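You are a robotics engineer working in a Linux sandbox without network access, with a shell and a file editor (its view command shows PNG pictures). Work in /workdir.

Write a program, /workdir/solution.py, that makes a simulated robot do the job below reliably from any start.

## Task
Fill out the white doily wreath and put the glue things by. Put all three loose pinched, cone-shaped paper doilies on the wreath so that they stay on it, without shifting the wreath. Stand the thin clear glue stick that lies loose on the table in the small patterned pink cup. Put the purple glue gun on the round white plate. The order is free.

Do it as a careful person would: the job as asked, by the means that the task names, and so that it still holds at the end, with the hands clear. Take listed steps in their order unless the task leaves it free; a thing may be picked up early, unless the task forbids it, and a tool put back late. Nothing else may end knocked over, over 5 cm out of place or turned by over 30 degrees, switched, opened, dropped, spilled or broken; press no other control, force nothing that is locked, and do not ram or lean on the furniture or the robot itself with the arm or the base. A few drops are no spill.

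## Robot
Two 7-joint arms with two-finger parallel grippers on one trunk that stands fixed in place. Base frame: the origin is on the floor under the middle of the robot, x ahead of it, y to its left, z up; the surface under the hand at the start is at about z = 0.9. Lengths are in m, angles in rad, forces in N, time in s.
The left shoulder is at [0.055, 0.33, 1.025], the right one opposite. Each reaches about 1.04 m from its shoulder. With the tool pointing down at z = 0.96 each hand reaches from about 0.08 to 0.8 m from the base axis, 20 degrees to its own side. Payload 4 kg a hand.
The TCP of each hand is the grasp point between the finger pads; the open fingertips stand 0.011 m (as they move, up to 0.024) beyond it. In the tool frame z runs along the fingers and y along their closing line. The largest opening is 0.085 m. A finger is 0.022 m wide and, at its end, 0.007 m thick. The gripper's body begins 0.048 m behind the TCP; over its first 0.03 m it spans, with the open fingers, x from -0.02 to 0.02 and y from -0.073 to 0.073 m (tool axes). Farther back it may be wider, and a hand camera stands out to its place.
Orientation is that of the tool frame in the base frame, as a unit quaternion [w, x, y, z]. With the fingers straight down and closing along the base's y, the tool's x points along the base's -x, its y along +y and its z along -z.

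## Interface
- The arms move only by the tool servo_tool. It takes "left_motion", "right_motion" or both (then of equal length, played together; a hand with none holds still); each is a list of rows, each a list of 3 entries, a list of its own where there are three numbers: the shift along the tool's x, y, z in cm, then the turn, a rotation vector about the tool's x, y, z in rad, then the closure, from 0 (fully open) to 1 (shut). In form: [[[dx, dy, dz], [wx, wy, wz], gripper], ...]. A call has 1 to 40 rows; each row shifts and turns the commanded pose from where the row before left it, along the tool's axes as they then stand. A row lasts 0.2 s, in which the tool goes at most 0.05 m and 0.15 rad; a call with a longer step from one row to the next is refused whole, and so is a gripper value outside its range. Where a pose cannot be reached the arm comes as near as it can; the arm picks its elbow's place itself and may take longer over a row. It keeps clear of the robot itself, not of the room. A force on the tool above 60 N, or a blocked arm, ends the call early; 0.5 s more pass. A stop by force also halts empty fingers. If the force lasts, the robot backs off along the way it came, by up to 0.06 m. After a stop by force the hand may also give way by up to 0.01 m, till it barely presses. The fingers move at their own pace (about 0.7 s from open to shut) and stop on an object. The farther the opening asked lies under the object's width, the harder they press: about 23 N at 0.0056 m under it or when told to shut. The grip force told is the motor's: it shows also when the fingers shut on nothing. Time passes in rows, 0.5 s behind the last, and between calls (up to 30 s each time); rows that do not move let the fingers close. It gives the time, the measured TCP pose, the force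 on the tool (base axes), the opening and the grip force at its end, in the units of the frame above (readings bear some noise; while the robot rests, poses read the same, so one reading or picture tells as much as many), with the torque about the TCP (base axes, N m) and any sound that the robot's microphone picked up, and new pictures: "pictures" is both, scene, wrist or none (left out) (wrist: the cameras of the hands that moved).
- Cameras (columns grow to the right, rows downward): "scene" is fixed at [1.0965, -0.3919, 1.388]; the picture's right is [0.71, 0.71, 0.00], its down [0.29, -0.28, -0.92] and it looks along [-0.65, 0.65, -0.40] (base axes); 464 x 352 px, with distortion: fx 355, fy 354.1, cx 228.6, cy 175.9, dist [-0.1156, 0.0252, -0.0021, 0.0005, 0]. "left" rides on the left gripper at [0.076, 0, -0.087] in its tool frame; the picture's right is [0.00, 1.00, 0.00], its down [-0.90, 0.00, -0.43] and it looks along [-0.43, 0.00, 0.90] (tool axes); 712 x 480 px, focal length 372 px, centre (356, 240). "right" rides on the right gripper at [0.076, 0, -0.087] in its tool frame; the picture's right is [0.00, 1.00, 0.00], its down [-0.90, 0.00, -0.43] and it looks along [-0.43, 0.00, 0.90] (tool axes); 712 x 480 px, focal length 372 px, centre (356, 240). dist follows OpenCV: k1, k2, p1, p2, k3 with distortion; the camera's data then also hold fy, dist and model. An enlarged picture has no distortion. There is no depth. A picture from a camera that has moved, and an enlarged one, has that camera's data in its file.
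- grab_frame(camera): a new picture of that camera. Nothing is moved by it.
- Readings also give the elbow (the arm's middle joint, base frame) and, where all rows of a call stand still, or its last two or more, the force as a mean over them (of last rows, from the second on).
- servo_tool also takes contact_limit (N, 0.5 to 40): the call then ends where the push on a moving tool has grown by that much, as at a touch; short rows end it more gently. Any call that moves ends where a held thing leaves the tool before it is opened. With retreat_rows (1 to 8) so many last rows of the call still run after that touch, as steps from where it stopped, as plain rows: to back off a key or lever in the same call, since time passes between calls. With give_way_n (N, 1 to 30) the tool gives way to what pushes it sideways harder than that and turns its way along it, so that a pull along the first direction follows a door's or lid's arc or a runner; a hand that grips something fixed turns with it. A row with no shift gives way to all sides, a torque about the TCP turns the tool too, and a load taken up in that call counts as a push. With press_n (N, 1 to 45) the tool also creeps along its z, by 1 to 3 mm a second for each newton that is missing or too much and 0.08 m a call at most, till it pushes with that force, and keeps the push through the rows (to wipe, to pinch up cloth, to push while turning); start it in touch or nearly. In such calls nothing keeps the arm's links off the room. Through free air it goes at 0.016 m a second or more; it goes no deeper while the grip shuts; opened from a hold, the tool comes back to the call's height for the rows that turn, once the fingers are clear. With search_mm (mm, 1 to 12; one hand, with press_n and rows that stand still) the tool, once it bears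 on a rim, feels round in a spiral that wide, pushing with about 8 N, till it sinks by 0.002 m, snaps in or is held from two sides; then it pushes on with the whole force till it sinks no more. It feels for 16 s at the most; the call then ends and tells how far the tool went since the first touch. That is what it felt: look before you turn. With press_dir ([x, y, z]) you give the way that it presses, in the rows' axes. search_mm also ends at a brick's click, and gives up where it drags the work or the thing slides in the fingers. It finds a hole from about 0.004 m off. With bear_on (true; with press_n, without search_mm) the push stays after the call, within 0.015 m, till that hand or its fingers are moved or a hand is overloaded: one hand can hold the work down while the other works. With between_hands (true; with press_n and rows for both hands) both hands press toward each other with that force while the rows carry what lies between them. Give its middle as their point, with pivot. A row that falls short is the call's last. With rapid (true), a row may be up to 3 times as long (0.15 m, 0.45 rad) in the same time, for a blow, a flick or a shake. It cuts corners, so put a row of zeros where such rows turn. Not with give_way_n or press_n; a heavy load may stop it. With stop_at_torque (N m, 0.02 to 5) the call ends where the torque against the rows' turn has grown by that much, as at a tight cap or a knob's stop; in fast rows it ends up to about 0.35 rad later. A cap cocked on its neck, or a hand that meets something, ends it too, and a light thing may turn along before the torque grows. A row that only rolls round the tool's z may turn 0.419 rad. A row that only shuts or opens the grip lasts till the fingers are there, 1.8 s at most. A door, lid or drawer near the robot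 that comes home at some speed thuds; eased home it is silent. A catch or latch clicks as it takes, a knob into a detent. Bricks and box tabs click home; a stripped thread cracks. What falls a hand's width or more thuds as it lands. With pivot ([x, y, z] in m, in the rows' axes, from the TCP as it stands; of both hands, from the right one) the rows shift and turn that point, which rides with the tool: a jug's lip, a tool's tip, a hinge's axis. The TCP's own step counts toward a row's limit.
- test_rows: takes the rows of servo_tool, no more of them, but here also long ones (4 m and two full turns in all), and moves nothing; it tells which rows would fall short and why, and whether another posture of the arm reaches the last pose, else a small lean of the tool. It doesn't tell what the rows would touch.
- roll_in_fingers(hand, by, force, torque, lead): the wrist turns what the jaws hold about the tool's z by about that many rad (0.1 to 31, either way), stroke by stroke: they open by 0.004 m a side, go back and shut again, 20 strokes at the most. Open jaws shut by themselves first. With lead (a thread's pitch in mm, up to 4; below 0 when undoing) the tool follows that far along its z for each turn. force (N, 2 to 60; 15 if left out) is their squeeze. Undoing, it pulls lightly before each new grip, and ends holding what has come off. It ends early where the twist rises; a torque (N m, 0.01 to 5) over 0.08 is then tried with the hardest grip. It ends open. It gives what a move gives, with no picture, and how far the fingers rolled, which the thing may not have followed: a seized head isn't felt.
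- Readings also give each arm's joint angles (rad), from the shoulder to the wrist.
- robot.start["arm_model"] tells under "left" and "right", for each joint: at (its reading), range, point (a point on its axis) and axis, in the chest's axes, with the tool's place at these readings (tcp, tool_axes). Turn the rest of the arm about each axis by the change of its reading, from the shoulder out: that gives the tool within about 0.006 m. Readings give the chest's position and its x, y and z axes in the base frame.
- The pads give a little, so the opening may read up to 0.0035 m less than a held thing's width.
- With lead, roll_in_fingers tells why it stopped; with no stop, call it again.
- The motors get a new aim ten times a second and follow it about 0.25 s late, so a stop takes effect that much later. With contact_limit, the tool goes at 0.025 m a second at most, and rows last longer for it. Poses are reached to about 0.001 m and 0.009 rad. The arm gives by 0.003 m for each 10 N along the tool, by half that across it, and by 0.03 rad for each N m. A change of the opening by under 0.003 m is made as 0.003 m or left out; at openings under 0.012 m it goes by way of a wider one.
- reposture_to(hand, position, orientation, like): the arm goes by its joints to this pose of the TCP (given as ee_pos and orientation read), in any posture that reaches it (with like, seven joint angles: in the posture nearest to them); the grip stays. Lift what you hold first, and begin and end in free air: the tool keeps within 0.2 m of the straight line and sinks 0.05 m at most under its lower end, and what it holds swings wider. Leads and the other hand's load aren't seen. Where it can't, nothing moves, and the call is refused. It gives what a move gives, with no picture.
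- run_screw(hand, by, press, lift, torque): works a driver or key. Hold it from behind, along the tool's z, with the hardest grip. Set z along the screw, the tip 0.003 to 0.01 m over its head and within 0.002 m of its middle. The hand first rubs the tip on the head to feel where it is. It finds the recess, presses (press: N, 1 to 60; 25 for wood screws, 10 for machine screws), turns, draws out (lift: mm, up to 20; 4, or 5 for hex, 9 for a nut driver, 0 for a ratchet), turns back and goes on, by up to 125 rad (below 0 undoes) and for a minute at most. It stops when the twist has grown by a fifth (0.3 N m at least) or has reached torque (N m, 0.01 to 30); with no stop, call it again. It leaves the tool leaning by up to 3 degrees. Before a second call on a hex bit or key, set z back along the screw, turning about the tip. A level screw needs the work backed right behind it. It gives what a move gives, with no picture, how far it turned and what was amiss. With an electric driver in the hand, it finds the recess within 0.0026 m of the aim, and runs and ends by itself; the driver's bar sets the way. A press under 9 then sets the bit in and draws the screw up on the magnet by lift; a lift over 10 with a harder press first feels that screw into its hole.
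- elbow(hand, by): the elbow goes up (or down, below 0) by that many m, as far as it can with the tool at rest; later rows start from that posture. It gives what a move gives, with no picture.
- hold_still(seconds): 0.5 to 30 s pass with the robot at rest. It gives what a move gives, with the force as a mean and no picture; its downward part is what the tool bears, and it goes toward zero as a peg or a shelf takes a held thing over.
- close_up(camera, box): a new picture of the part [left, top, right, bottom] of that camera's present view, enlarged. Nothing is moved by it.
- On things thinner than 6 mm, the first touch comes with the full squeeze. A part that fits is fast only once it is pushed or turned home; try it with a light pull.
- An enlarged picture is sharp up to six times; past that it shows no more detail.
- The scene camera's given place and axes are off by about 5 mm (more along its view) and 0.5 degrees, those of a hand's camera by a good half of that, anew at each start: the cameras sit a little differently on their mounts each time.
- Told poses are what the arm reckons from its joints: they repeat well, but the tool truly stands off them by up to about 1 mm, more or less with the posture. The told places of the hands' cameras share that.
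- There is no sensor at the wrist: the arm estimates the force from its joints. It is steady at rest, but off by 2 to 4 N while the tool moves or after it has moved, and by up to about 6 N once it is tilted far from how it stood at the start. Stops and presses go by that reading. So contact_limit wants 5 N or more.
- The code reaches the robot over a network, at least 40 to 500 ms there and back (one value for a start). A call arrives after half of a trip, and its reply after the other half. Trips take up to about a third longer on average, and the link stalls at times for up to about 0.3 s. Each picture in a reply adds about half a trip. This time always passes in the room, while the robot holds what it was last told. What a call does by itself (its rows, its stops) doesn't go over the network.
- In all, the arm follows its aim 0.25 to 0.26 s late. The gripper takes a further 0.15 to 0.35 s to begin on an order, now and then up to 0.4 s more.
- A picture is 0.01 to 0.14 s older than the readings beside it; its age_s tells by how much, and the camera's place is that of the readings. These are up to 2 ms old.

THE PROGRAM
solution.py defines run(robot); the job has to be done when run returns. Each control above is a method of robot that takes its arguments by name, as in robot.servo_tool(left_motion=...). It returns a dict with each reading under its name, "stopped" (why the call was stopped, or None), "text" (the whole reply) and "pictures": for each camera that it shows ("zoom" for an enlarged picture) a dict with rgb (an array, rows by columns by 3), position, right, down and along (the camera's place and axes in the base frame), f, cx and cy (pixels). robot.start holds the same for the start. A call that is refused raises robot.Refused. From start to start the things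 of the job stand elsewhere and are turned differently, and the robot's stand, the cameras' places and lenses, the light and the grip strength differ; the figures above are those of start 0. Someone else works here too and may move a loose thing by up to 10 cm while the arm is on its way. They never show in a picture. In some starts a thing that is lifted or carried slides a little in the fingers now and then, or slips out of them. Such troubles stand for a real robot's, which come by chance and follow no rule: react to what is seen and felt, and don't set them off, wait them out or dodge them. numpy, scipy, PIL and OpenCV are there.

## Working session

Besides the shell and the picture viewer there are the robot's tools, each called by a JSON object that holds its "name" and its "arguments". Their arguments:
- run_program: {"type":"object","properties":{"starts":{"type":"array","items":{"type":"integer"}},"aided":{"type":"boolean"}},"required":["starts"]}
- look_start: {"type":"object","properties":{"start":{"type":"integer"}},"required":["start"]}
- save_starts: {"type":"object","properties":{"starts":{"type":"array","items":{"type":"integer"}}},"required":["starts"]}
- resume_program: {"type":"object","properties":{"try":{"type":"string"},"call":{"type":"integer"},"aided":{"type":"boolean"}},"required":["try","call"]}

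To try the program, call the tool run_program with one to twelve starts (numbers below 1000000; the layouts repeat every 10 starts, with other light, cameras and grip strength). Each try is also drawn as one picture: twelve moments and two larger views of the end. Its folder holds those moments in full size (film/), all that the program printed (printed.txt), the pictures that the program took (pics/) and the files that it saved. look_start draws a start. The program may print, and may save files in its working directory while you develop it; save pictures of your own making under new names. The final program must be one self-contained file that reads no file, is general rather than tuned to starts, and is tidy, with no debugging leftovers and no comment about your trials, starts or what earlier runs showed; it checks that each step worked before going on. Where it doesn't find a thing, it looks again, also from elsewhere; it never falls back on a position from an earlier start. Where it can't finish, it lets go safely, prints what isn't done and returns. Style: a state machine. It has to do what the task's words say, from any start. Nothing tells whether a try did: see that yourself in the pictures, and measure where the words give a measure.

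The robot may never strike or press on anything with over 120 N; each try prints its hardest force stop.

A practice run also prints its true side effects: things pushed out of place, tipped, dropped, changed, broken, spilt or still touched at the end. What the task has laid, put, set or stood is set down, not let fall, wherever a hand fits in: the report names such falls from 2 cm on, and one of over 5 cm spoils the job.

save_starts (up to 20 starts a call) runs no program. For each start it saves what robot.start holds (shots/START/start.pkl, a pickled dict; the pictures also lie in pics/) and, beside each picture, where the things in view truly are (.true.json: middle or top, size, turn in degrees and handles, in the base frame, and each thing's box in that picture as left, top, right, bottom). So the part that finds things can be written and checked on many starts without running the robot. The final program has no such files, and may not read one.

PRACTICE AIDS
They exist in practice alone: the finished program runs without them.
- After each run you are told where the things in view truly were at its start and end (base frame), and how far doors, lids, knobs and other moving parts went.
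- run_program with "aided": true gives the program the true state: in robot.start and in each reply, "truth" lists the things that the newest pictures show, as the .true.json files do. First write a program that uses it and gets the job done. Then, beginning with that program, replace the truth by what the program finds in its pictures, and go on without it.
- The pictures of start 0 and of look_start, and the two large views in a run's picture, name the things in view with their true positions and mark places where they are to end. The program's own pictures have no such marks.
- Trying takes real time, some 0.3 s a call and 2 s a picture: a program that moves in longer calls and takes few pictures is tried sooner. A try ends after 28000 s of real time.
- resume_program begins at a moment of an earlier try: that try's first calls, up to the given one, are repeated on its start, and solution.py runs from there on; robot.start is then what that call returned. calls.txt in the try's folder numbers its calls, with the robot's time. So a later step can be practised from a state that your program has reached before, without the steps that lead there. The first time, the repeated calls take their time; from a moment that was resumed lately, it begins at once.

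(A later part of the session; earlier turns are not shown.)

```bash
cd /workdir; ls; wc -l src/*.py solution.py; cat src/a_core.py
```

```text
dev
pics
runs
shots
solution.py
src
start0
tmp
   313 src/a_core.py
   213 src/b_vision.py
   173 src/c_find.py
   268 src/d_plan.py
   383 src/e_job.py
  1391 solution.py
  2741 total
"""Doilies onto the wreath, the loose glue stick into the cup, the glue gun onto the plate.

The left hand does the work and scans the table by stereo with its own camera; the right hand
stands aside and lends its camera when the stick goes into the cup.  Metres, radians, base frame.
"""
from collections import Counter
from functools import lru_cache
from itertools import combinations, product
from types import SimpleNamespace

import cv2
import numpy as np
from scipy import ndimage
from scipy.spatial import cKDTree

UP = np.array([0.0, 0.0, 1.0])

# The hand, in its tool frame.
MAX_OPENING = 0.085
FINGERTIP = 0.024
HALF_PAD = 0.011
WRIST = 0.31
CAMERA = np.array([0.076, 0.0, -0.087])
CAMERA_AXIS = np.array([-0.43, 0.0, 0.903])
SIGHT = np.array([-0.27, 0.0, 0.963])  # through the middle of what the fingers leave in view

# The things of the job; heights count from the table.
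TABLE = 0.9
RING_RADIUS, RING_HEIGHT, WREATH_RADIUS = 0.117, 0.09, 0.215
PLATE_RADIUS, PLATE_HEIGHT, PLATE_FLOOR = 0.099, 0.02, 0.006
CUP_RADIUS, CUP_HEIGHT, CUP_FLOOR = 0.023, 0.07, 0.004
STICK_LENGTH, STICK_RADIUS = 0.102, 0.0035
DOILIES = 3

# How they are handled.
SLANT = np.radians(45)  # lean of the fingers against the stick
PAD_CORNER = np.array([-HALF_PAD, 0.0, FINGERTIP])
STICK_BUTT = 0.015  # length of stick behind the pad's corner
STICK_OPENING = 0.03
OVER_CUP = (CUP_HEIGHT + 0.018) * UP
BITE = 0.033  # depth of paper between the pads
STANDOFF = 0.055
LAYING_RADIUS, SPACING = 0.125, 0.11
DEBUG = False


class Setback(Exception):
    """A step did not work out; the state machine looks again and retries."""


# ---------------------------------------------------------------- geometry

def unit(v):
    return np.asarray(v, float) / np.linalg.norm(v)


def heading(angle):
    return np.array([np.cos(angle), np.sin(angle), 0.0])


def bearing(v):
    return float(np.arctan2(v[1], v[0]))


def at_height(p, z):
    return np.array([p[0], p[1], z])


def apart(a, b):
    """Horizontal distance."""
    return np.linalg.norm(np.asarray(a)[..., :2] - np.asarray(b)[..., :2], axis=-1)


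def circle(radius, count=36):
    return radius * np.array([heading(2 * np.pi * k / count) for k in range(count)])


def rotation(vector):
    return cv2.Rodrigues(np.asarray(vector, float))[0]


def rotation_vector(R):
    return cv2.Rodrigues(R)[0].ravel()


def from_quaternion(q):
    w, x, y, z = unit(q)
    return np.array([[1 - 2 * (y * y + z * z), 2 * (x * y - z * w), 2 * (x * z + y * w)],
                     [2 * (x * y + z * w), 1 - 2 * (x * x + z * z), 2 * (y * z - x * w)],
                     [2 * (x * z - y * w), 2 * (y * z + x * w), 1 - 2 * (x * x + y * y)]])


def to_quaternion(R):
    v = rotation_vector(R)
    angle = np.linalg.norm(v)
    return [float(np.cos(angle / 2))] + (v * np.sinc(angle / (2 * np.pi)) / 2).tolist()


def tool_frame(closing, fingers):
    z = unit(fingers)
    y = unit(closing - z * (closing @ z))
    return np.column_stack([np.cross(y, z), y, z])


def leaning_frame(camera_side, lean):
    """Fingers down, camera toward the bearing camera_side, fingers leant that way by lean."""
    h = heading(camera_side)
    return tool_frame(np.cross(-UP, h), np.sin(lean) * h - np.cos(lean) * UP)


def thin_out(points, cell, least=1):
    """The mean point of each cubic cell that holds at least so many points."""
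    if len(points) == 0:
        return points
    keys = np.floor(points / cell).astype(np.int64) @ [1 << 40, 1 << 20, 1]
    _, index, count = np.unique(keys, return_inverse=True, return_counts=True)
    sums = np.column_stack([np.bincount(index, points[:, k]) for k in range(3)])
    return (sums / count[:, None])[count >= least]


def fingertip_reach(opening):
    """How far the fingertips stand beyond the TCP; they swing forward as they shut."""
    return FINGERTIP - 0.0571 + np.sqrt(0.0571 ** 2 - (opening / 2 - 0.005) ** 2)


def hand_boxes(opening):
    """Boxes (low corner, high corner) that enclose the hand: fingers first, then the rest."""
    half, tip = opening / 2, fingertip_reach(opening)
    span = 0.058 + 0.18 * opening
    side = [([-HALF_PAD, half, tip - 0.02], [HALF_PAD, half + 0.008, tip]),
            ([-HALF_PAD, half, tip - 0.04], [HALF_PAD, half + 0.015, tip - 0.02]),
            ([-0.018, max(half - 0.012, 0.0), -0.048], [0.018, half + 0.034, tip - 0.04])]
    mirror = [([lo[0], -hi[1], lo[2]], [hi[0], -lo[1], hi[2]]) for lo, hi in side]
    rest = [([-0.02, -span, -0.08], [0.02, span, -0.048]),
            ([-0.04, -span, -0.12], [0.04, span, -0.08]),
            ([-0.046, -0.046, -WRIST], [0.046, 0.046, -0.12]),
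            ([0.04, -0.03, -0.125], [0.098, 0.03, -0.075])]
    return np.array(side + mirror + rest)


@lru_cache
def hand_points(opening):
    """Points that fill the hand, about 12 mm apart."""
    grids = []
    for lo, hi in hand_boxes(opening):
        axes = [np.linspace(a, b, int(np.ceil((b - a) / 0.012)) + 1) for a, b in zip(lo, hi)]
        grids.append(np.stack(np.meshgrid(*axes), -1).reshape(-1, 3))
    return np.vstack(grids)


# ---------------------------------------------------------------- arms

class Kinematics:
    """Joint model of one arm, solved for its elbow-up posture."""

    def __init__(self, start, hand):
        model = start["arm_model"][hand]
        origin, axes = np.array(start["chest position"]), np.array(start["chest axes"])
        self.zero, self.range = np.array(model["at"]), np.array(model["range"])
        self.points = np.array(model["point"]) @ axes + origin
        self.axes = np.array([unit(a) for a in model["axis"]]) @ axes
        self.tcp = np.array(model["tcp"]) @ axes + origin
        self.frame = (np.array(model["tool_axes"]) @ axes).T
        self.shoulder = self.points[1]

    def forward(self, q):
        R, t, axes, points = np.eye(3), np.zeros(3), [], []
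        for axis, point, angle in zip(self.axes, self.points, q - self.zero):
            axes.append(R @ axis)
            points.append(R @ point + t)
            R = R @ rotation(axis * angle)
            t = points[-1] - R @ point
        return R @ self.tcp + t, R @ self.frame, np.array(axes), np.array(points)

    def solve(self, p, R):
        """Joint angles for a pose, and their least distance from a joint's end (<0: no reach)."""
        wrist = p - WRIST * R[:, 2] - self.shoulder
        q = np.array([bearing(wrist) * self.axes[0, 2], 0.3, 0, 1.3, 0, 1.5, 0])
        _, R0, axes, _ = self.forward(q)
        roll = R0.T @ R[:, 0]
        q[6] = bearing(roll) * np.sign(axes[6] @ R0[:, 2])
        if not 0.235 < np.linalg.norm(wrist) < 0.725:
            return q, -1.0
        for _ in range(30):
            p1, R1, axes, points = self.forward(q)
            error = np.r_[p - p1, rotation_vector(R @ R1.T)]
            if np.abs(error).max() < 5e-4:
                return q, float(min((q - self.range[:, 0]).min(), (self.range[:, 1] - q).min()))
            J = np.vstack([np.cross(axes, p1 - points).T, axes.T])
            J[:, 2] = 0
            step = J.T @ np.linalg.solve(J @ J.T + 3e-4 * np.eye(6), error)
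            q = np.clip(q + step * min(1, 0.5 / np.abs(step).max()), *self.range.T)
        return q, -1.0

    def ease(self, *poses):
        """How far all these poses stay from the joints' ends and the trunk, as an angle."""
        least = 0.5
        for p, R in poses:
            for point in (p - WRIST * R[:, 2], p + R @ CAMERA):
                if apart(point, [-0.05, 0.0]) < 0.16:
                    return -1.0
            q, margin = self.solve(p, R)
            least = min(least, margin, abs(q[5]) - 0.15)
            if least < 0:
                break
        return least


class Arm:
    """One arm, moved by poses of its TCP.  Both arms share the newest reply in `link`."""

    def __init__(self, link, hand):
        self.link, self.hand = link, hand
        self.model = Kinematics(link.robot.start, hand)
        self.closure = 0.0

    def read(self, name):
        return self.link.reply[f"{self.hand}_{name}"]

    @property
    def position(self):
        return np.array(self.read("ee_pos"))

    @property
    def frame(self):
        return from_quaternion(self.read("orientation"))

    @property
    def width(self):
        return self.read("grip_width")

    @property
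    def stopped(self):
        return self.link.reply.get("stopped")

    def play(self, rows, picture=False, **options):
        for first in range(0, len(rows), 40):
            if picture and first + 40 >= len(rows):
                options["pictures"] = "wrist"
            self.link.reply = self.link.robot.servo_tool(
                **{f"{self.hand}_motion": rows[first:first + 40]}, **options)
            if self.stopped:
                break

    def move(self, *poses, step=0.04, turn=0.13, picture=False, **options):
        """Go through the poses along straight lines; tell whether the last one was reached."""
        p, R, rows = self.position, self.frame, []
        for p1, R1 in poses:
            spin = rotation_vector(R.T @ R1)
            n = int(np.ceil(max(np.linalg.norm(p1 - p) / step, np.linalg.norm(spin) / turn, 1e-6)))
            for _ in range(n):
                rows.append([(100 * R.T @ (p1 - p) / n).tolist(), (spin / n).tolist(), self.closure])
                R = R @ rotation(spin / n)
            p = p1
        if picture:
            rows.append([[0, 0, 0], [0, 0, 0], self.closure])
        self.play(rows, picture, **options)
        return self.is_at(*poses[-1])

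    def is_at(self, p, R):
        return (np.linalg.norm(self.position - p) < 0.006
                and np.linalg.norm(rotation_vector(self.frame.T @ R)) < 0.04)

    def swing(self, start, end):
        """Poses on the straight line between two, turned the way round that the joints allow."""
        (qa, ok_a), (qb, ok_b) = self.model.solve(*start), self.model.solve(*end)
        if min(ok_a, ok_b) < 0:
            return [end]
        n = int(np.abs(qb - qa).max() / 0.5) + 1
        return [(start[0] + (end[0] - start[0]) * k / n, self.model.forward(qa + (qb - qa) * k / n)[1])
                for k in range(1, n)] + [end]

    def reposture(self, p, R):
        """Go to a pose in free air by the joints, into the elbow-up posture."""
        try:
            self.link.reply = self.link.robot.reposture_to(
                hand=self.hand, position=p.tolist(), orientation=to_quaternion(R),
                like=self.model.solve(p, R)[0].tolist())
        except self.link.robot.Refused:
            return False
        return self.is_at(p, R)

    def set_opening(self, opening):
        """The opening that the fingers take during the next move."""
        self.closure = float(np.clip(1 - opening / MAX_OPENING, 0, 1))

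    def grip(self, opening, picture=False):
        self.set_opening(opening)
        self.play([[[0, 0, 0], [0, 0, 0], self.closure]], picture)

    def picture(self):
        """What the hand's camera sees now."""
        pictures = self.link.reply.get("pictures") or {}
        if self.hand not in pictures:
            pictures = self.link.robot.grab_frame(camera=self.hand)["pictures"]
        return Picture(pictures[self.hand], self.position, self.frame, self.width)

    def viewpoint(self, target, distance):
        """The easiest pose from which the camera looks down on target."""
        best = None
        for shorter in (0.0, 0.04, 0.08, 0.12):
            for lean in np.radians([15, 25, 5, 35, 45, -5, 55]):
                for veer in (0.0, 0.6, -0.6):
                    R = leaning_frame(bearing(target - self.model.shoulder) + veer, lean)
                    p = target - R @ (SIGHT * max(distance - shorter, 0.28) + CAMERA)
                    ease = self.model.ease(*[(p + aside, R) for aside in circle(0.04, 4)])
                    if ease > 0.22:
                        return p, R
                    if best is None or ease > best[0]:
                        best = ease, p, R
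        if best[0] < 0:
            raise Setback("no view of that place is in reach")
        return best[1:]
```

```bash
cd /workdir; cat src/b_vision.py src/c_find.py
```

```text
# ---------------------------------------------------------------- pictures

def disc(radius):
    return cv2.getStructuringElement(cv2.MORPH_ELLIPSE, (2 * int(radius) + 1,) * 2)


def grown(mask, radius):
    return cv2.dilate(mask.astype(np.uint8), disc(radius)) > 0


def shrunk(mask, radius):
    return ~grown(~mask, radius)


def detail(grey, fine=0.8, coarse=3.0):
    return cv2.GaussianBlur(grey, (0, 0), fine) - cv2.GaussianBlur(grey, (0, 0), coarse)


class Picture:
    """A hand camera's picture with its geometry and its pixels sorted by colour."""

    def __init__(self, data, tcp, frame, opening):
        self.rgb = np.ascontiguousarray(data["rgb"][..., :3])
        self.position = np.array(data["position"], float)
        u, _, v = np.linalg.svd(np.array([data["right"], data["down"], data["along"]], float))
        self.R = u @ v
        self.K = np.array([[data["f"], 0, data["cx"] - 0.5], [0, data["f"], data["cy"] - 0.5], [0, 0, 1]])
        self.size = self.rgb.shape[1::-1]
        self.valid = ~self.own_fingers(tcp, frame, opening)
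        self.grey = cv2.cvtColor(self.rgb, cv2.COLOR_RGB2GRAY).astype(np.float32)
        self.sort_colours()

    def own_fingers(self, tcp, frame, opening):
        mask = np.zeros(self.rgb.shape[:2], np.uint8)
        for lo, hi in hand_boxes(opening)[:6]:
            corners = np.stack(np.meshgrid(*zip(lo, hi)), -1).reshape(-1, 3)
            outline = self.project(corners @ frame.T + tcp).astype(np.int32)
            cv2.fillConvexPoly(mask, cv2.convexHull(outline), 1)
        return grown(mask, 14)

    def sort_colours(self):
        """paleness runs from 0 on the wood to 1 on white; the wood nearby sets its scale."""
        r, g, b = cv2.split(cv2.GaussianBlur(self.rgb.astype(np.float32), (0, 0), 0.9))
        yellow = (g - b) / (g + 8)
        red = (r - g) / (r + 8)
        seen = self.valid & (g > 70)
        high = np.percentile(yellow[seen], 90) if seen.any() else 0.4
        wood = (seen & (yellow > max(0.5 * high, 0.17))).astype(np.float32)
        smooth = lambda a: cv2.blur(cv2.blur(a, (61, 61)), (61, 61))
        level = (smooth(yellow * wood) + 0.01 * max(high, 0.3)) / (smooth(wood) + 0.01)
        self.paleness = np.clip((level - yellow) / (0.8 * level), 0, 1)
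        self.purple = self.valid & (b - g > 0.16 * b + 6) & (r - g > 0.1 * r + 4)
        self.pink = self.valid & ~self.purple & (red > 0.17) & (red > 1.2 * yellow) & (r > 90)
        self.wood = self.valid & (self.paleness < 0.5)
        self.thing = self.valid & ~self.wood
        self.pale = self.thing & ~self.purple & ~self.pink
        self.top = self.wood & (g > 0.55 * np.percentile(g[self.wood], 80)) if self.wood.any() else self.wood
        self.blue = b

    def project(self, points):
        q = (np.asarray(points) - self.position) @ self.R.T @ self.K.T
        return q[..., :2] / np.maximum(q[..., 2:], 1e-3)

    def lift(self, u, v, z):
        """The points at height z that the pixels (u, v) show."""
        rays = np.stack([u, v, np.ones_like(u)], -1) @ np.linalg.inv(self.K).T @ self.R
        return self.position + rays * ((z - self.position[2]) / np.minimum(rays[..., 2], -1e-3))[..., None]

    def sample(self, layer, points):
        """The values of a layer where the points show; 0 outside the picture."""
        u, v = np.moveaxis(np.round(self.project(points)).astype(int), -1, 0)
        inside = (u >= 0) & (u < self.size[0]) & (v >= 0) & (v < self.size[1])
        return layer[v * inside, u * inside] * inside

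    def share(self, mask, points):
        """Which part of the points in view shows on the mask; None if hardly any are in view."""
        seen = self.sample(self.valid, points).sum()
        return self.sample(mask, points).sum() / seen if seen > 0.1 * len(points) else None

    def still_shows(self, mask, points, tolerance):
        """Whether nearly all of the points that are in view lie on the mask or close by it."""
        reach = tolerance * self.K[0, 0] / np.linalg.norm(points.mean(0) - self.position)
        gap = cv2.distanceTransform((~mask).astype(np.uint8), cv2.DIST_L2, 3)
        share = self.share(self.valid & (gap < reach), points)
        if DEBUG: print('   still', share)
        return share is None or share > 0.82

    def homography(self, origin, across, down):
        """From the coordinates of a plane to pixels."""
        return self.K @ self.R @ np.column_stack([across, down, origin - self.position])

    def grey_as_seen_by(self, other, z):
        """This picture as it would look from the other's place, were all things at height z."""
        level = lambda p: p.homography(z * UP, [1, 0, 0], [0, 1, 0])
        return cv2.warpPerspective(self.grey, level(self) @ np.linalg.inv(level(other)), other.size,
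                                   flags=cv2.INTER_LINEAR | cv2.WARP_INVERSE_MAP)

    def align_with(self, other):
        """Take out small errors of the camera's pose, so that the wood's grain matches in both."""
        a, b = (np.clip(128 + 8 * detail(grey), 0, 255).astype(np.uint8)
                for grey in (other.grey, self.grey_as_seen_by(other, TABLE)))
        marks = cv2.goodFeaturesToTrack(a, 150, 0.02, 12, mask=shrunk(other.top, 12).astype(np.uint8), blockSize=9)
        if marks is not None:
            found, ok, _ = cv2.calcOpticalFlowPyrLK(a, b, marks, None, winSize=(21, 21), maxLevel=1)
            drift = (found - marks)[ok.ravel() > 0, 0]
            drift = drift[np.abs(drift).max(1) < 3]
            if len(drift) > 15:
                self.K[:2, 2] += np.median(drift, 0)


class Chart:
    """A square patch of a plane on which pictures are laid out to scale."""

    def __init__(self, centre, half, cell, across=(1, 0, 0), down=(0, 1, 0)):
        self.n, self.cell = 2 * int(half / cell) + 1, cell
        self.across, self.down = np.multiply(across, cell), np.multiply(down, cell)
        self.origin = centre - (self.n // 2) * (self.across + self.down)

    @classmethod
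    def level(cls, picture, height, cell, near=None, half=0.14):
        """A level chart round a place, or else over all that the picture shows."""
        if near is None:
            near = picture.lift(picture.K[0, 2], picture.K[1, 2], np.float64(height))
            half = min(np.linalg.norm(near - picture.position), 0.5)
        return cls(at_height(near, height), half, cell)

    def turned(self, angle):
        """The same level patch with its rows running along the bearing angle."""
        middle = self.n // 2
        return Chart(self.points(middle, middle), (middle + 0.5) * self.cell, self.cell,
                     heading(angle), heading(angle + np.pi / 2))

    def lay(self, picture, layer):
        H = picture.homography(self.origin, self.across, self.down)
        return cv2.warpPerspective(layer.astype(np.float32), H, (self.n, self.n),
                                   flags=cv2.INTER_LINEAR | cv2.WARP_INVERSE_MAP)

    def points(self, rows, columns):
        return self.origin + np.multiply.outer(columns, self.across) + np.multiply.outer(rows, self.down)

    def rings(self, picture, layer, *radii, in_view=0.4):
        """Round each cell, the means of a layer between pairs of radii; NaN where too little is seen."""
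        seen = self.lay(picture, picture.valid)
        values = self.lay(picture, layer * picture.valid)
        for inner, outer in radii:
            k = int(outer / self.cell) + 1
            r = np.hypot(*np.mgrid[-k:k + 1, -k:k + 1]) * self.cell
            kernel = ((r >= inner) & (r <= outer)).astype(np.float32)
            share, total = (cv2.filter2D(a, -1, kernel / kernel.sum(), borderType=cv2.BORDER_CONSTANT)
                            for a in (seen, values))
            yield total / np.where(share > in_view, share, np.nan)

    def peak(self, score):
        score = np.nan_to_num(score, nan=-1.0)
        row, column = np.unravel_index(np.argmax(score), score.shape)
        return self.points(row, column), float(score[row, column])


def heights_by_stereo(reference, others):
    """The height of what each pixel shows, by a sweep of level planes, and whether it is sure."""
    above = reference.position[2] - TABLE
    baseline = max(np.linalg.norm(o.position - reference.position) for o in others)
    step = 0.7 / (reference.K[0, 0] * baseline)
    nearness = np.arange(1 / (above + 0.08), 1 / max(above - 0.2, 0.6 * above - 0.02, 0.1), step)
    box = lambda a: cv2.blur(a, (7, 7))
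    a = reference.grey - 128
    mean_a = box(a)
    spread_a = box(a * a) - mean_a ** 2 + 3
    best, before, top, after, last = np.zeros((5,) + a.shape, np.float32)
    for k, z in enumerate(reference.position[2] - 1 / nearness):
        total = 0
        for other in others:
            b = other.grey_as_seen_by(reference, z) - 128
            mean_b = box(b)
            match = (box(a * b) - mean_a * mean_b) / np.sqrt(spread_a * (box(b * b) - mean_b ** 2 + 3))
            total = total + np.maximum(match, 0.1)
        score = cv2.blur(total / len(others), (3, 3))
        np.copyto(after, score, where=best == k - 1)
        better = score > top
        for layer, value in ((best, k), (before, last), (top, score)):
            np.copyto(layer, value, where=better)
        last = score
    shift = np.clip(0.5 * (after - before) / np.maximum(2 * top - before - after, 1e-4), -0.5, 0.5)
    z = reference.position[2] - 1 / (nearness[0] + step * (best + shift))
    sure = reference.valid & (best > 0) & (best < len(nearness) - 1) & (top > 0.66)
    levels = np.where(sure, 2 * best, -8).astype(np.int16)
    cv2.filterSpeckles(levels, -8, 60, 3)
    return z, levels > 0


class Scan:
    """Pictures from a small circle of places, and the points of all that is not wood in them."""

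    def __init__(self, pictures):
        self.pictures = pictures
        self.references = pictures[:-1:2]
        for before, picture in zip(pictures, pictures[1:]):
            picture.align_with(before)
        parts = []
        for k, picture in zip(range(0, len(pictures), 2), self.references):
            z, sure = heights_by_stereo(picture, [pictures[k - 1], pictures[k + 1]])
            v, u = np.nonzero(sure & shrunk(picture.thing, 1) & (z > TABLE - 0.006))
            inside = shrunk(picture.pale, 3).astype(np.float32)
            grain = cv2.blur(np.abs(detail(picture.grey, 0.6, 1.6)) * inside, (9, 9)) / (picture.grey + 20)
            parts.append((picture.lift(u, v, z[v, u]), picture.pale[v, u], picture.purple[v, u], grain[v, u]))
        parts = [np.concatenate(part) for part in zip(*parts)]
        real = self.not_seen_through(parts[0])
        self.points, self.pale, self.purple, self.grain = (part[real] for part in parts)

    def not_seen_through(self, points):
        return ~np.any([picture.sample(shrunk(picture.wood, 2), points) for picture in self.pictures], 0)


# ---------------------------------------------------------------- finding things

def find_ring(picture, near):
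    """The middle of the wreath's foam ring, which is brighter than the paper on either side."""
    chart = Chart.level(picture, TABLE + RING_HEIGHT - 0.01, 0.003, near, 0.28)
    ring, inside, outside = chart.rings(
        picture, picture.grey, (RING_RADIUS - 0.011, RING_RADIUS + 0.011),
        (RING_RADIUS - 0.028, RING_RADIUS - 0.016), (RING_RADIUS + 0.016, RING_RADIUS + 0.028), in_view=0.3)
    centre, contrast = chart.peak(1 - np.maximum(inside, outside) / ring)
    if DEBUG: print('ring', centre, contrast)
    return at_height(centre, TABLE) if contrast > 0.07 else None


def find_wreath(scan):
    """A broad, high heap of paper with a ring on it."""
    picture = scan.references[0]
    paper = np.zeros(picture.grey.shape, bool)
    u, v = picture.project(scan.points[scan.pale & (scan.points[:, 2] > TABLE + 0.035)]).astype(int).T
    paper[v.clip(0, picture.size[1] - 1), u.clip(0, picture.size[0] - 1)] = True
    chart = Chart.level(picture, TABLE + 0.07, 0.006)
    heap, = chart.rings(picture, grown(paper, 4), (0.06, 0.19), in_view=0.45)
    near, covered = chart.peak(heap)
    if DEBUG: print('heap', near, covered)
    centre = find_ring(picture, near) if covered > 0.42 else None
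    return None if centre is None else SimpleNamespace(centre=centre)


def find_plate(picture, near=None):
    """A disc of the plate's size with no wood in it and wood round it."""
    chart = Chart.level(picture, TABLE + PLATE_HEIGHT, 0.003, near, 0.25)
    middle, rim, around = chart.rings(
        picture, picture.thing, (0, PLATE_RADIUS - 0.01), (PLATE_RADIUS - 0.009, PLATE_RADIUS - 0.001),
        (PLATE_RADIUS + 0.001, PLATE_RADIUS + 0.009), in_view=0.3)
    centre, score = chart.peak(np.minimum(middle, rim) - around)
    if DEBUG: print('plate', centre, score)
    return SimpleNamespace(centre=at_height(centre, TABLE)) if score > 0.62 else None


def find_cup(picture, near=None):
    """A thin white rim at the cup's height with pink under it, if its wall shows."""
    chart = Chart.level(picture, TABLE + CUP_HEIGHT - 0.001, 0.0012, near, 0.16)
    rim, inside, outside = chart.rings(
        picture, picture.blue, (CUP_RADIUS - 0.003, CUP_RADIUS), (CUP_RADIUS - 0.009, CUP_RADIUS - 0.005),
        (CUP_RADIUS + 0.0015, CUP_RADIUS + 0.005), in_view=0.7)
    centre, contrast = chart.peak((rim - np.maximum(inside, outside)) / (rim + 40))
    aside = at_height(picture.position - centre, 0)
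    wall = np.array([centre - depth * UP + (CUP_RADIUS - 0.002) * heading(bearing(aside) + angle)
                     for depth in np.linspace(0.015, 0.045, 8) for angle in np.linspace(-0.8, 0.8, 9)])
    from_above = np.linalg.norm(aside) < 0.4 * (picture.position[2] - centre[2])
    if DEBUG: print('cup', centre, contrast, from_above, picture.share(picture.pink, wall))
    if contrast > 0.22 and (from_above or (picture.share(picture.pink, wall) or 0) > 0.15):
        return SimpleNamespace(centre=at_height(centre, TABLE))
    return None


def best_bar(picture, layer, chart, angles):
    """Score, middle and bearing of what is most like a lone bright bar of the stick's size."""
    cells = lambda size: int(round(size / chart.cell))
    pair = lambda a, by, axis: (np.roll(a, cells(by), axis), np.roll(a, -cells(by), axis))
    found = []
    for angle in angles:
        turned = chart.turned(angle)
        laid = turned.lay(picture, layer)
        mean = lambda length, width: cv2.blur(laid, (cells(length) | 1, cells(width) | 1))
        halves = pair(mean(STICK_LENGTH / 2, 0.005), STICK_LENGTH / 4, 1)
        flanks = pair(mean(STICK_LENGTH, 0.003), 0.008, 0)
        caps = pair(mean(0.008, 0.009), STICK_LENGTH / 2 + 0.007, 1)
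        centre, score = turned.peak(0.5 * np.minimum(*halves) + 0.25 * sum(halves) - 0.3 * np.maximum(*flanks)
                                    - 0.2 * sum(flanks) - 0.15 * sum(caps))
        found.append((score, centre, angle))
    return max(found, key=lambda bar: bar[0])


def find_stick(picture, near=None):
    """A pale bar of the stick's length and width on the wood; unlike the cord, it has a free end."""
    layer = np.where(picture.valid, picture.paleness - 0.4, 0)
    chart = Chart.level(picture, TABLE + STICK_RADIUS, 0.002, near, 0.18)
    for _ in range(3):
        _, centre, angle = best_bar(picture, layer, chart, np.arange(0, np.pi, 0.06))
        score, centre, angle = best_bar(picture, layer, Chart(centre, 0.075, 0.0005), angle + np.linspace(-0.06, 0.06, 13))
        along, across = heading(angle), heading(angle + np.pi / 2)
        patch = lambda s, t: centre + np.multiply.outer(s, along)[:, None] + np.multiply.outer(t, across)
        profile = np.median(picture.sample(picture.paleness, patch(
            np.linspace(-0.042, 0.042, 43), np.linspace(-0.008, 0.008, 33))), 0)
        width = 0.0005 * (profile > (profile.max() + profile.min()) / 2).sum()
        free_ends = [picture.sample(picture.wood, patch(
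            end * np.linspace(0.056, 0.066, 6), np.linspace(-0.012, 0.012, 13))).all() for end in (-1, 1)]
        if DEBUG: print('stick', centre, np.degrees(angle), score, width, profile.max(), free_ends)
        if score < 0.3:
            break
        if 0.0052 < width < 0.0092 and any(free_ends):
            return SimpleNamespace(centre=at_height(centre, TABLE), along=along)
        outline = picture.project(patch(np.array([-0.05, 0.05]), np.array([-0.01, 0.01])).reshape(-1, 3))
        cv2.fillConvexPoly(layer, cv2.convexHull(outline.astype(np.int32)), 0)
    return None


def find_held_stick(picture, tcp, frame, grip):
    """A point on the held stick and its direction, in the tool frame, from a side view."""
    colours = cv2.split(cv2.GaussianBlur(picture.rgb.astype(np.float32), (0, 0), 1.0))
    stations = np.linspace(0.024, 0.072, 25)[:, None]
    offsets = np.arange(-17, 18)[:, None, None] * 0.001
    best = (0, None, None)
    for angle in np.radians(np.arange(-10, 101)):
        along = np.array([np.sin(angle), 0, np.cos(angle)])
        across = np.cross([0, 1, 0], along)
        points = tcp + (grip + stations * along + offsets * across) @ frame.T
        strip = ndimage.uniform_filter1d(np.dstack([picture.sample(c, points) for c in colours]), 3, 0)
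        middle, left, right = strip[6:-6], strip[:-12], strip[12:]
        agree = ((middle - left) * (middle - right)).sum(2)
        agree *= np.where((2 * middle - left - right)[..., 2] > 0, 1, 0.25)
        ridge = (np.maximum(agree, 0) ** 0.25).mean(1)
        k = np.argmax(ridge)
        if ridge[k] > best[0]:
            best = ridge[k], grip + offsets[k + 6, 0] * across, along
    if DEBUG: print('held', best, np.degrees(np.arctan2(best[2][0], best[2][2])))
    return best[1:] if best[0] > 5 else None


def find_gun(scan):
    """The largest purple patch, with the height of its top."""
    picture = scan.references[0]
    labels, count = ndimage.label(grown(picture.purple, 3))
    if count == 0:
        return None
    patch = labels == 1 + np.argmax(np.bincount(labels.ravel())[1:])
    points = thin_out(scan.points[picture.sample(patch, scan.points) & scan.purple], 0.002)
    if len(points) < 20:
        return None
    top = np.percentile(points[:, 2], 90)
    v, u = np.nonzero(patch & picture.purple)
    outline = thin_out(picture.lift(u, v, np.full(len(u), (TABLE + top) / 2)), 0.003)
    if DEBUG: print('gun', outline.mean(0), top, len(outline), len(points))
    if len(outline) < 90:
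        return None
    return SimpleNamespace(centre=at_height(outline.mean(0), TABLE), outline=outline, points=points, top=top,
                           pictures=scan.pictures)


def find_doilies(scan, wreath, plate, cup):
    """Lumps of lacy paper of a doily's size on the table."""
    heights = scan.points[:, 2] - TABLE
    loose = scan.pale & (heights > -0.002) & (heights < 0.12)
    for centre, radius, top in ((wreath, WREATH_RADIUS, 1), (plate, PLATE_RADIUS + 0.005, PLATE_HEIGHT + 0.008),
                                (cup, CUP_RADIUS + 0.01, 1)):
        if centre is not None:
            loose &= (apart(scan.points, centre) > radius) | (heights > top)
    points, grain = scan.points[loose], scan.grain[loose]
    if len(points) == 0:
        return []
    cells = ((points[:, :2] - points[:, :2].min(0)) / 0.003).astype(int)
    counts = np.zeros(cells.max(0) + 1, int)
    np.add.at(counts, tuple(cells.T), 1)
    labels, count = ndimage.label(grown(counts > 2, 1), np.ones((3, 3)))
    label, doilies = labels[tuple(cells.T)], []
    for k in np.nonzero(np.bincount(label, minlength=count + 1)[1:] > 300)[0] + 1:
        lump = thin_out(points[label == k], 0.003, 2)
        if len(lump) < 80:
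            continue
        outline = cv2.convexHull(lump[:, :2].astype(np.float32))
        narrow, wide = sorted(cv2.minAreaRect(outline)[1])
        if not (narrow > 0.022 and 0.04 < wide < 0.21):
            continue
        moments = cv2.moments(outline)
        centre = np.array([moments["m10"] / moments["m00"], moments["m01"] / moments["m00"], TABLE])
        picture, lace = scan.references[0], grain[label == k].mean()
        around = picture.share(picture.top, centre + circle(0.7 * wide)) or 0
        if DEBUG: print('lump', centre, len(lump), 'size %.3f %.3f top %.3f lace %.4f around %.2f' % (narrow, wide, np.percentile(lump[:, 2], 98), lace, around))
        if lace > 0.011 and around > 0.2:
            doilies.append(SimpleNamespace(centre=centre, points=lump))
    return doilies
```

```bash
cd /workdir; cat src/d_plan.py
```

```text
# ---------------------------------------------------------------- what is known of the table

def filled_ring(centre, inner, outer, height):
    x, y = np.mgrid[-outer:outer:0.003, -outer:outer:0.003].reshape(2, -1)
    keep = (np.hypot(x, y) >= inner) & (np.hypot(x, y) <= outer)
    return at_height(centre, TABLE + height) + np.column_stack([x, y, 0 * x])[keep]


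def line(a, b, gap=0.01):
    return np.linspace(a, b, int(np.linalg.norm(b - a) / gap) + 2)


class Relief:
    """The heights of the things on the table, widened by a margin."""
    CELL, CORNER, SHAPE = 0.003, np.array([-0.3, -0.9]), np.array([540, 600])

    def __init__(self, points, margin=0.006):
        points = points[points[:, 2] > TABLE + 0.011]
        self.grid = np.zeros(self.SHAPE, np.float32)
        np.maximum.at(self.grid, self.index(points), points[:, 2])
        self.grid = cv2.dilate(self.grid, disc(round(margin / self.CELL)))

    def index(self, points):
        cells = np.clip(((points[..., :2] - self.CORNER) / self.CELL).astype(int), 0, self.SHAPE - 1)
        return cells[..., 0], cells[..., 1]

    def under(self, points):
        return self.grid[self.index(points)]

    def clashes(self, points):
        return int((points[..., 2] < self.under(points) + 0.004).sum())

    def top_along(self, a, b, radius):
        """The highest thing, or the table, within radius of a straight way."""
        around = np.vstack([circle(r) for r in np.arange(0, radius + 0.005, 0.01)])
        return max(TABLE, float(self.under(line(a, b)[:, None] + around).max()))


class World:
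    """The newest sightings of the things, and points on all that stands on the table."""

    def __init__(self):
        self.sightings = {name: [] for name in ("wreath", "plate", "cup", "stick", "gun", "doily")}
        self.cloud = np.empty((0, 3))

    def place(self, name):
        return self.sightings[name][0].centre if self.sightings[name] else None

    def absorb(self, scan):
        """Take in a scan, and tell what it shows by name."""
        self.cloud = thin_out(np.vstack([self.cloud[scan.not_seen_through(self.cloud)],
                                         thin_out(scan.points, 0.003, 2)]), 0.003)
        picture = scan.references[0]
        found = {"wreath": find_wreath(scan), "plate": find_plate(picture), "cup": find_cup(picture),
                 "stick": find_stick(picture), "gun": find_gun(scan)}
        found = {name: [thing] if thing else [] for name, thing in found.items()}
        self.sightings.update({name: things for name, things in found.items() if things})
        found["doily"] = find_doilies(scan, *map(self.place, ("wreath", "plate", "cup")))
        self.sightings["doily"] = found["doily"] + [
            old for old in self.sightings["doily"]
            if not picture.sample(picture.wood, old.centre)
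            and all(apart(old.centre, new.centre) > 0.06 for new in found["doily"])]
        return found

    def forget(self, name, place):
        self.sightings[name] = [thing for thing in self.sightings[name] if apart(thing.centre, place) > 0.01]

    def relief(self, without=None, margin=0.006):
        """Plain white things give few points, so their shapes are filled in.  without: points to leave out."""
        shapes = [self.cloud]
        for name, shape in (("plate", (0, PLATE_RADIUS, PLATE_HEIGHT)), ("cup", (0, CUP_RADIUS, CUP_HEIGHT)),
                            ("wreath", (RING_RADIUS - 0.012, RING_RADIUS + 0.012, RING_HEIGHT))):
            if self.sightings[name]:
                shapes.append(filled_ring(self.place(name), *shape))
        if without is not None:
            shapes[0] = self.cloud[cKDTree(without[:, :2]).query(self.cloud[:, :2])[0] > 0.015]
        return Relief(np.vstack(shapes), margin)


# ---------------------------------------------------------------- planning grasps

def slanted_grasp(model, relief, centre, along):
    """The easiest grasp at an end of the lying stick, leant so that it can then be stood up; or None."""
    grasps = []
    for outward in (along, -along):
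        R = leaning_frame(bearing(outward), SLANT)
        p = centre - (STICK_LENGTH / 2 - STICK_BUTT) * outward - R @ PAD_CORNER
        ease = model.ease((p, R), (p + 0.12 * UP, R))
        if ease > 0.15 and not relief.clashes(p + hand_points(STICK_OPENING) @ R.T):
            grasps.append((ease, p, R))
    ends = centre + np.outer([-1, 1], along) * STICK_LENGTH / 2
    if not grasps or relief.clashes(line(*ends, 0.004)):
        return None
    return max(grasps, key=lambda grasp: grasp[0])


def plan_turning(model, relief, stick, picture):
    """A grasp from above, and a free place to which the stick can be turned for a slanted grasp."""
    grasps = []
    for forward in (stick.along, -stick.along):
        R = leaning_frame(bearing(forward), 0.0)
        if model.ease((stick.centre + FINGERTIP * UP, R), (stick.centre + 0.12 * UP, R)) < 0.1:
            continue
        for opening in (STICK_OPENING, 0.018):
            hand = hand_points(opening) @ R.T
            for offset in np.linspace(-0.048, 0.048, 13):
                p = stick.centre + offset * forward + FINGERTIP * UP
                cramped = sum(relief.clashes(p + hand + aside * R[:, 1]) for aside in (-0.003, 0, 0.003))
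                grasps.append((cramped + abs(offset) / 0.04 + (opening < STICK_OPENING), p, R, opening))
    grasps.sort(key=lambda grasp: grasp[0])
    body = line(-stick.along * STICK_LENGTH / 2, stick.along * STICK_LENGTH / 2, 0.004)
    room = filled_ring(np.zeros(3), 0, STICK_LENGTH / 2 + 0.012, 0)[::7] * [1, 1, 0]
    shifts = sorted(np.mgrid[-0.15:0.151:0.015, -0.15:0.151:0.015, 0:1].reshape(3, -1).T, key=np.linalg.norm)
    for shift in shifts:
        centre = stick.centre + shift
        on_table = picture.share(picture.top, centre + circle(STICK_LENGTH / 2 + 0.025)) or 0
        if on_table < 0.9 or relief.clashes(centre + room):
            continue
        rubs = [relief.clashes(point + body) for point in line(stick.centre, centre, 0.005)]
        if np.diff(rubs).max() > 0:
            continue
        for _, p, R, opening in grasps[:12]:
            turns = []
            for angle in np.radians(np.arange(-90, 91, 15)):
                spin = rotation(angle * UP)
                end = centre + spin @ (p - stick.centre), spin @ R
                later = slanted_grasp(model, relief, centre, spin @ stick.along)
                if later:
                    turns.append((min(later[0], model.ease(end), 0.3) - 0.01 * abs(angle), end))
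            if turns and max(turn[0] for turn in turns) > 0.2:
                return (p, R), opening, (p + shift, R), max(turns, key=lambda turn: turn[0])[1]
            if not turns:
                break
    raise Setback("there is no room to turn the stick")


def plan_standing(model, relief, cup, grip, along, sides):
    """The easiest pose in which the held stick stands on the cup's floor, and the bearing of its camera side."""
    tip, best = grip + (STICK_LENGTH - STICK_BUTT) * along, (0.03, None)
    for tilt in np.radians([0, 8, -8]):
        for side in sides:
            R = leaning_frame(side, tilt - np.arctan2(along[0], along[2]))
            p = cup + (CUP_FLOOR + 0.002) * UP - R @ tip
            ease = model.ease((p, R), (p + OVER_CUP, R)) - abs(tilt)
            if ease > best[0] and not relief.clashes(p + hand_points(0.022) @ R.T):
                best = ease, (p, R, side)
    if best[1] is None:
        raise Setback("the stick cannot be stood in the cup as it is held")
    return best[1]


def side_view(model, target, side):
    """The easiest pose from which a camera sees the plane through target with that bearing."""
    poses = []
    for angle in np.radians([90, -90, 70, -70, 110, -110]):
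        for lean in np.radians([-20, -10]):
            R = leaning_frame(side + angle, lean)
            p = target - R @ (CAMERA + 0.37 * CAMERA_AXIS)
            poses.append((min(model.ease((p, R)), 0.2) + 0.1 * abs(np.sin(angle)) - 0.1 * lean, p, R))
    return max(poses, key=lambda pose: pose[0])[1:]


def pinches(doily):
    """Ways to take the doily's upper edge between the pads, best first, as (position, frame, opening)."""
    points = doily.points
    points = points[cKDTree(points).query_ball_point(points, 0.007, return_length=True) > 7]
    top = points[:, 2].max()
    crest = points[(points[:, 2] > Relief(points).under(points) - 0.005) & (points[:, 2] > 0.45 * TABLE + 0.55 * top)]
    seeds = thin_out(crest, 0.011)
    points = points[points[:, 2] > seeds[:, 2].min() - BITE - 0.012].astype(np.float32)
    offsets = points - seeds[:, None].astype(np.float32)
    tilts, ranked = np.radians([0, 15, -15, 30, -30, 45, -45]), []
    for azimuth, roll, lean in product(np.radians(np.arange(0, 180, 15)), tilts[:5], tilts):
        R = leaning_frame(azimuth, lean) @ rotation([roll, 0, 0])
        x, y, z = np.moveaxis(offsets @ R.astype(np.float32), -1, 0)
        strip = np.abs(x) < HALF_PAD + 0.002
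        edge = np.where(strip & (np.abs(y) < 0.012), z, 0).min(1)
        for opening, cost in ((0.042, 0), (0.08, 4)):
            floor = TABLE + 0.004 + HALF_PAD * abs(R[2, 0]) + (opening / 2 + 0.008) * abs(R[2, 1])
            tip = np.minimum(edge + BITE, (floor - seeds[:, 2]) / R[2, 2])
            between = strip & (z < tip[:, None]) & (np.abs(y) < opening / 2 + 0.014)
            count = np.maximum(between.sum(1), 1)
            mean = lambda a: (a * between).sum(1) / count
            middle = mean(y)
            off = np.abs(y - middle[:, None])
            in_the_way = (strip & (z < tip[:, None] + 0.003) & (off > opening / 2 - 0.006)
                          & (off < opening / 2 + 0.014)).sum(1)
            p = seeds + np.outer(middle, R[:, 1]) + np.outer(tip - FINGERTIP, R[:, 2])
            score = (3 * np.minimum(count / 110, 1) - np.sqrt(mean(off ** 2)) / 0.002 - np.abs(mean(x)) / 0.003
                     - 0.4 * in_the_way - (edge + BITE - tip) / 0.006 - apart(p, doily.centre) / 0.025
                     - (top - p[:, 2]) / 0.015 - 2.5 * (roll ** 2 + lean ** 2) - cost)
            ranked += [(score[k], p[k], R, opening) for k in np.argsort(-score)[:3]]
    ranked.sort(key=lambda pinch: -pinch[0])
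    for score, p, R, opening in ranked[:700]:
        if DEBUG: doily.score = score
        yield p, R, opening
        yield p, R * [-1, -1, 1], opening


def wreath_spots(relief, wreath, taken, source):
    """Places on the ring for the next doily, best first: well supported, and leaving room for the rest."""
    spots = wreath + circle(LAYING_RADIUS)
    footprint = filled_ring(np.zeros(3), 0, 0.06, 0)
    level = np.clip((relief.under(spots[:, None] + footprint) - TABLE - 0.04) / 0.045, 0, 1).mean(1)
    worth = level - 0.6 * apart(spots, source)
    free = [k for k in np.argsort(-worth) if all(apart(spots[k], other) > SPACING for other in taken)]
    roomy = [group for group in combinations(free, max(DOILIES - len(taken), 1))
             if all(apart(spots[a], spots[b]) > SPACING for a, b in combinations(group, 2))]
    group = max(roomy, key=lambda group: worth[list(group)].sum(), default=[])
    if DEBUG: print('   worth', np.round(worth, 2), group)
    return spots[sorted(group, key=lambda k: -apart(spots[k], source)) + free[:8]]


def plan_doily(model, relief, doily, spots):
    """A pinch, and the pose in which the doily so held rests on one of the spots."""
    for p, R, opening in pinches(doily):
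        paper, hand = (doily.points - p) @ R, hand_points(opening) @ R.T
        crushed = sum(((paper > lo - 0.003) & (paper < hi + 0.003)).all(1).sum() for lo, hi in hand_boxes(opening))
        if (crushed > 6 or relief.clashes(p + hand)
                or model.ease((p, R), (p - STANDOFF * R[:, 2], R), (p + 0.12 * UP, R)) < 0.12):
            continue
        for spot, angle in product(spots, np.radians([0, 25, -25, 50, -50, 80, -80])):
            spin = rotation(angle * UP)
            p1, R1 = spot + spin @ (p - doily.centre) + RING_HEIGHT * UP, spin @ R
            if (not relief.clashes(p1 + hand @ spin.T - 0.008 * UP)
                    and model.ease((p1, R1), (p1 - 0.08 * R1[:, 2], R1)) > 0.12):
                return (p, R), opening, (p1, R1), spot
    raise Setback("no pinch on the doily is in reach")


def gun_grasps(gun):
    """Grasps from above across a part of the body with even sides and no trigger by it, best first."""
    chart = Chart(at_height(gun.centre, gun.top - 0.015), 0.11, 0.001)
    bodies = [ndimage.binary_fill_holes(shrunk(grown(picture.purple, 5), 5)) for picture in gun.pictures]
    rows, ranked = np.arange(chart.n)[:, None], []
    for angle in np.radians(np.arange(0, 180, 3)):
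        turned = chart.turned(angle)
        body = np.mean([turned.lay(*pair) for pair in zip(gun.pictures, bodies)], 0) > 0.6
        other = np.min([turned.lay(picture, picture.pale) for picture in gun.pictures], 0) > 0.5
        low, high = body.argmax(0), chart.n - 1 - body[::-1].argmax(0)
        beside = (other & ~grown(body, 3) & (rows > low - 15) & (rows < high + 15)).sum(0)
        for column in range(12, chart.n - 12, 3):
            pad = slice(column - 12, column + 13)
            width = (high[pad].max() - low[pad].min()) * chart.cell
            if width < 0.055:
                middle = (low[pad] + high[pad]) / 2
                p = turned.points((high[pad].max() + low[pad].min()) / 2, column)
                cost = (apart(p, gun.centre) / 0.01 + middle.std() / 0.5 + (high[pad] - low[pad]).std() / 3
                        + width / 0.005 + min(beside[pad].sum() / 15, 8))
                ranked.append((cost, at_height(p, max(gun.top - 0.018, TABLE + FINGERTIP + 0.002)), angle, width))
    for _, p, angle, width in sorted(ranked, key=lambda grasp: grasp[0])[:150]:
        for opening in (min(width + 0.034, MAX_OPENING), width + 0.018):
            yield p, [leaning_frame(side, 0.0) for side in (angle, angle + np.pi)], opening


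def plan_gun(model, relief, gun, plate):
    """A grasp, and the pose in which the gun so held rests on the middle of the plate."""
    for p, frames, opening in gun_grasps(gun):
        hand = hand_points(opening)
        for angle, R in product(np.radians([0, 25, -25, 50, -50]), frames):
            spin = rotation(angle * UP)
            p1, R1 = plate + spin @ (p - gun.centre) + PLATE_FLOOR * UP, spin @ R
            if (not relief.clashes(p + 0.018 * UP * (p[2] < TABLE + 0.04) + hand @ R.T)
                    and model.ease((p, R), (p + 0.1 * UP, R), (p1, R1), (p1 + 0.1 * UP, R1)) > 0.15):
                return (p, R), opening, (p1, R1)
    raise Setback("no grasp on the gun is in reach")
```

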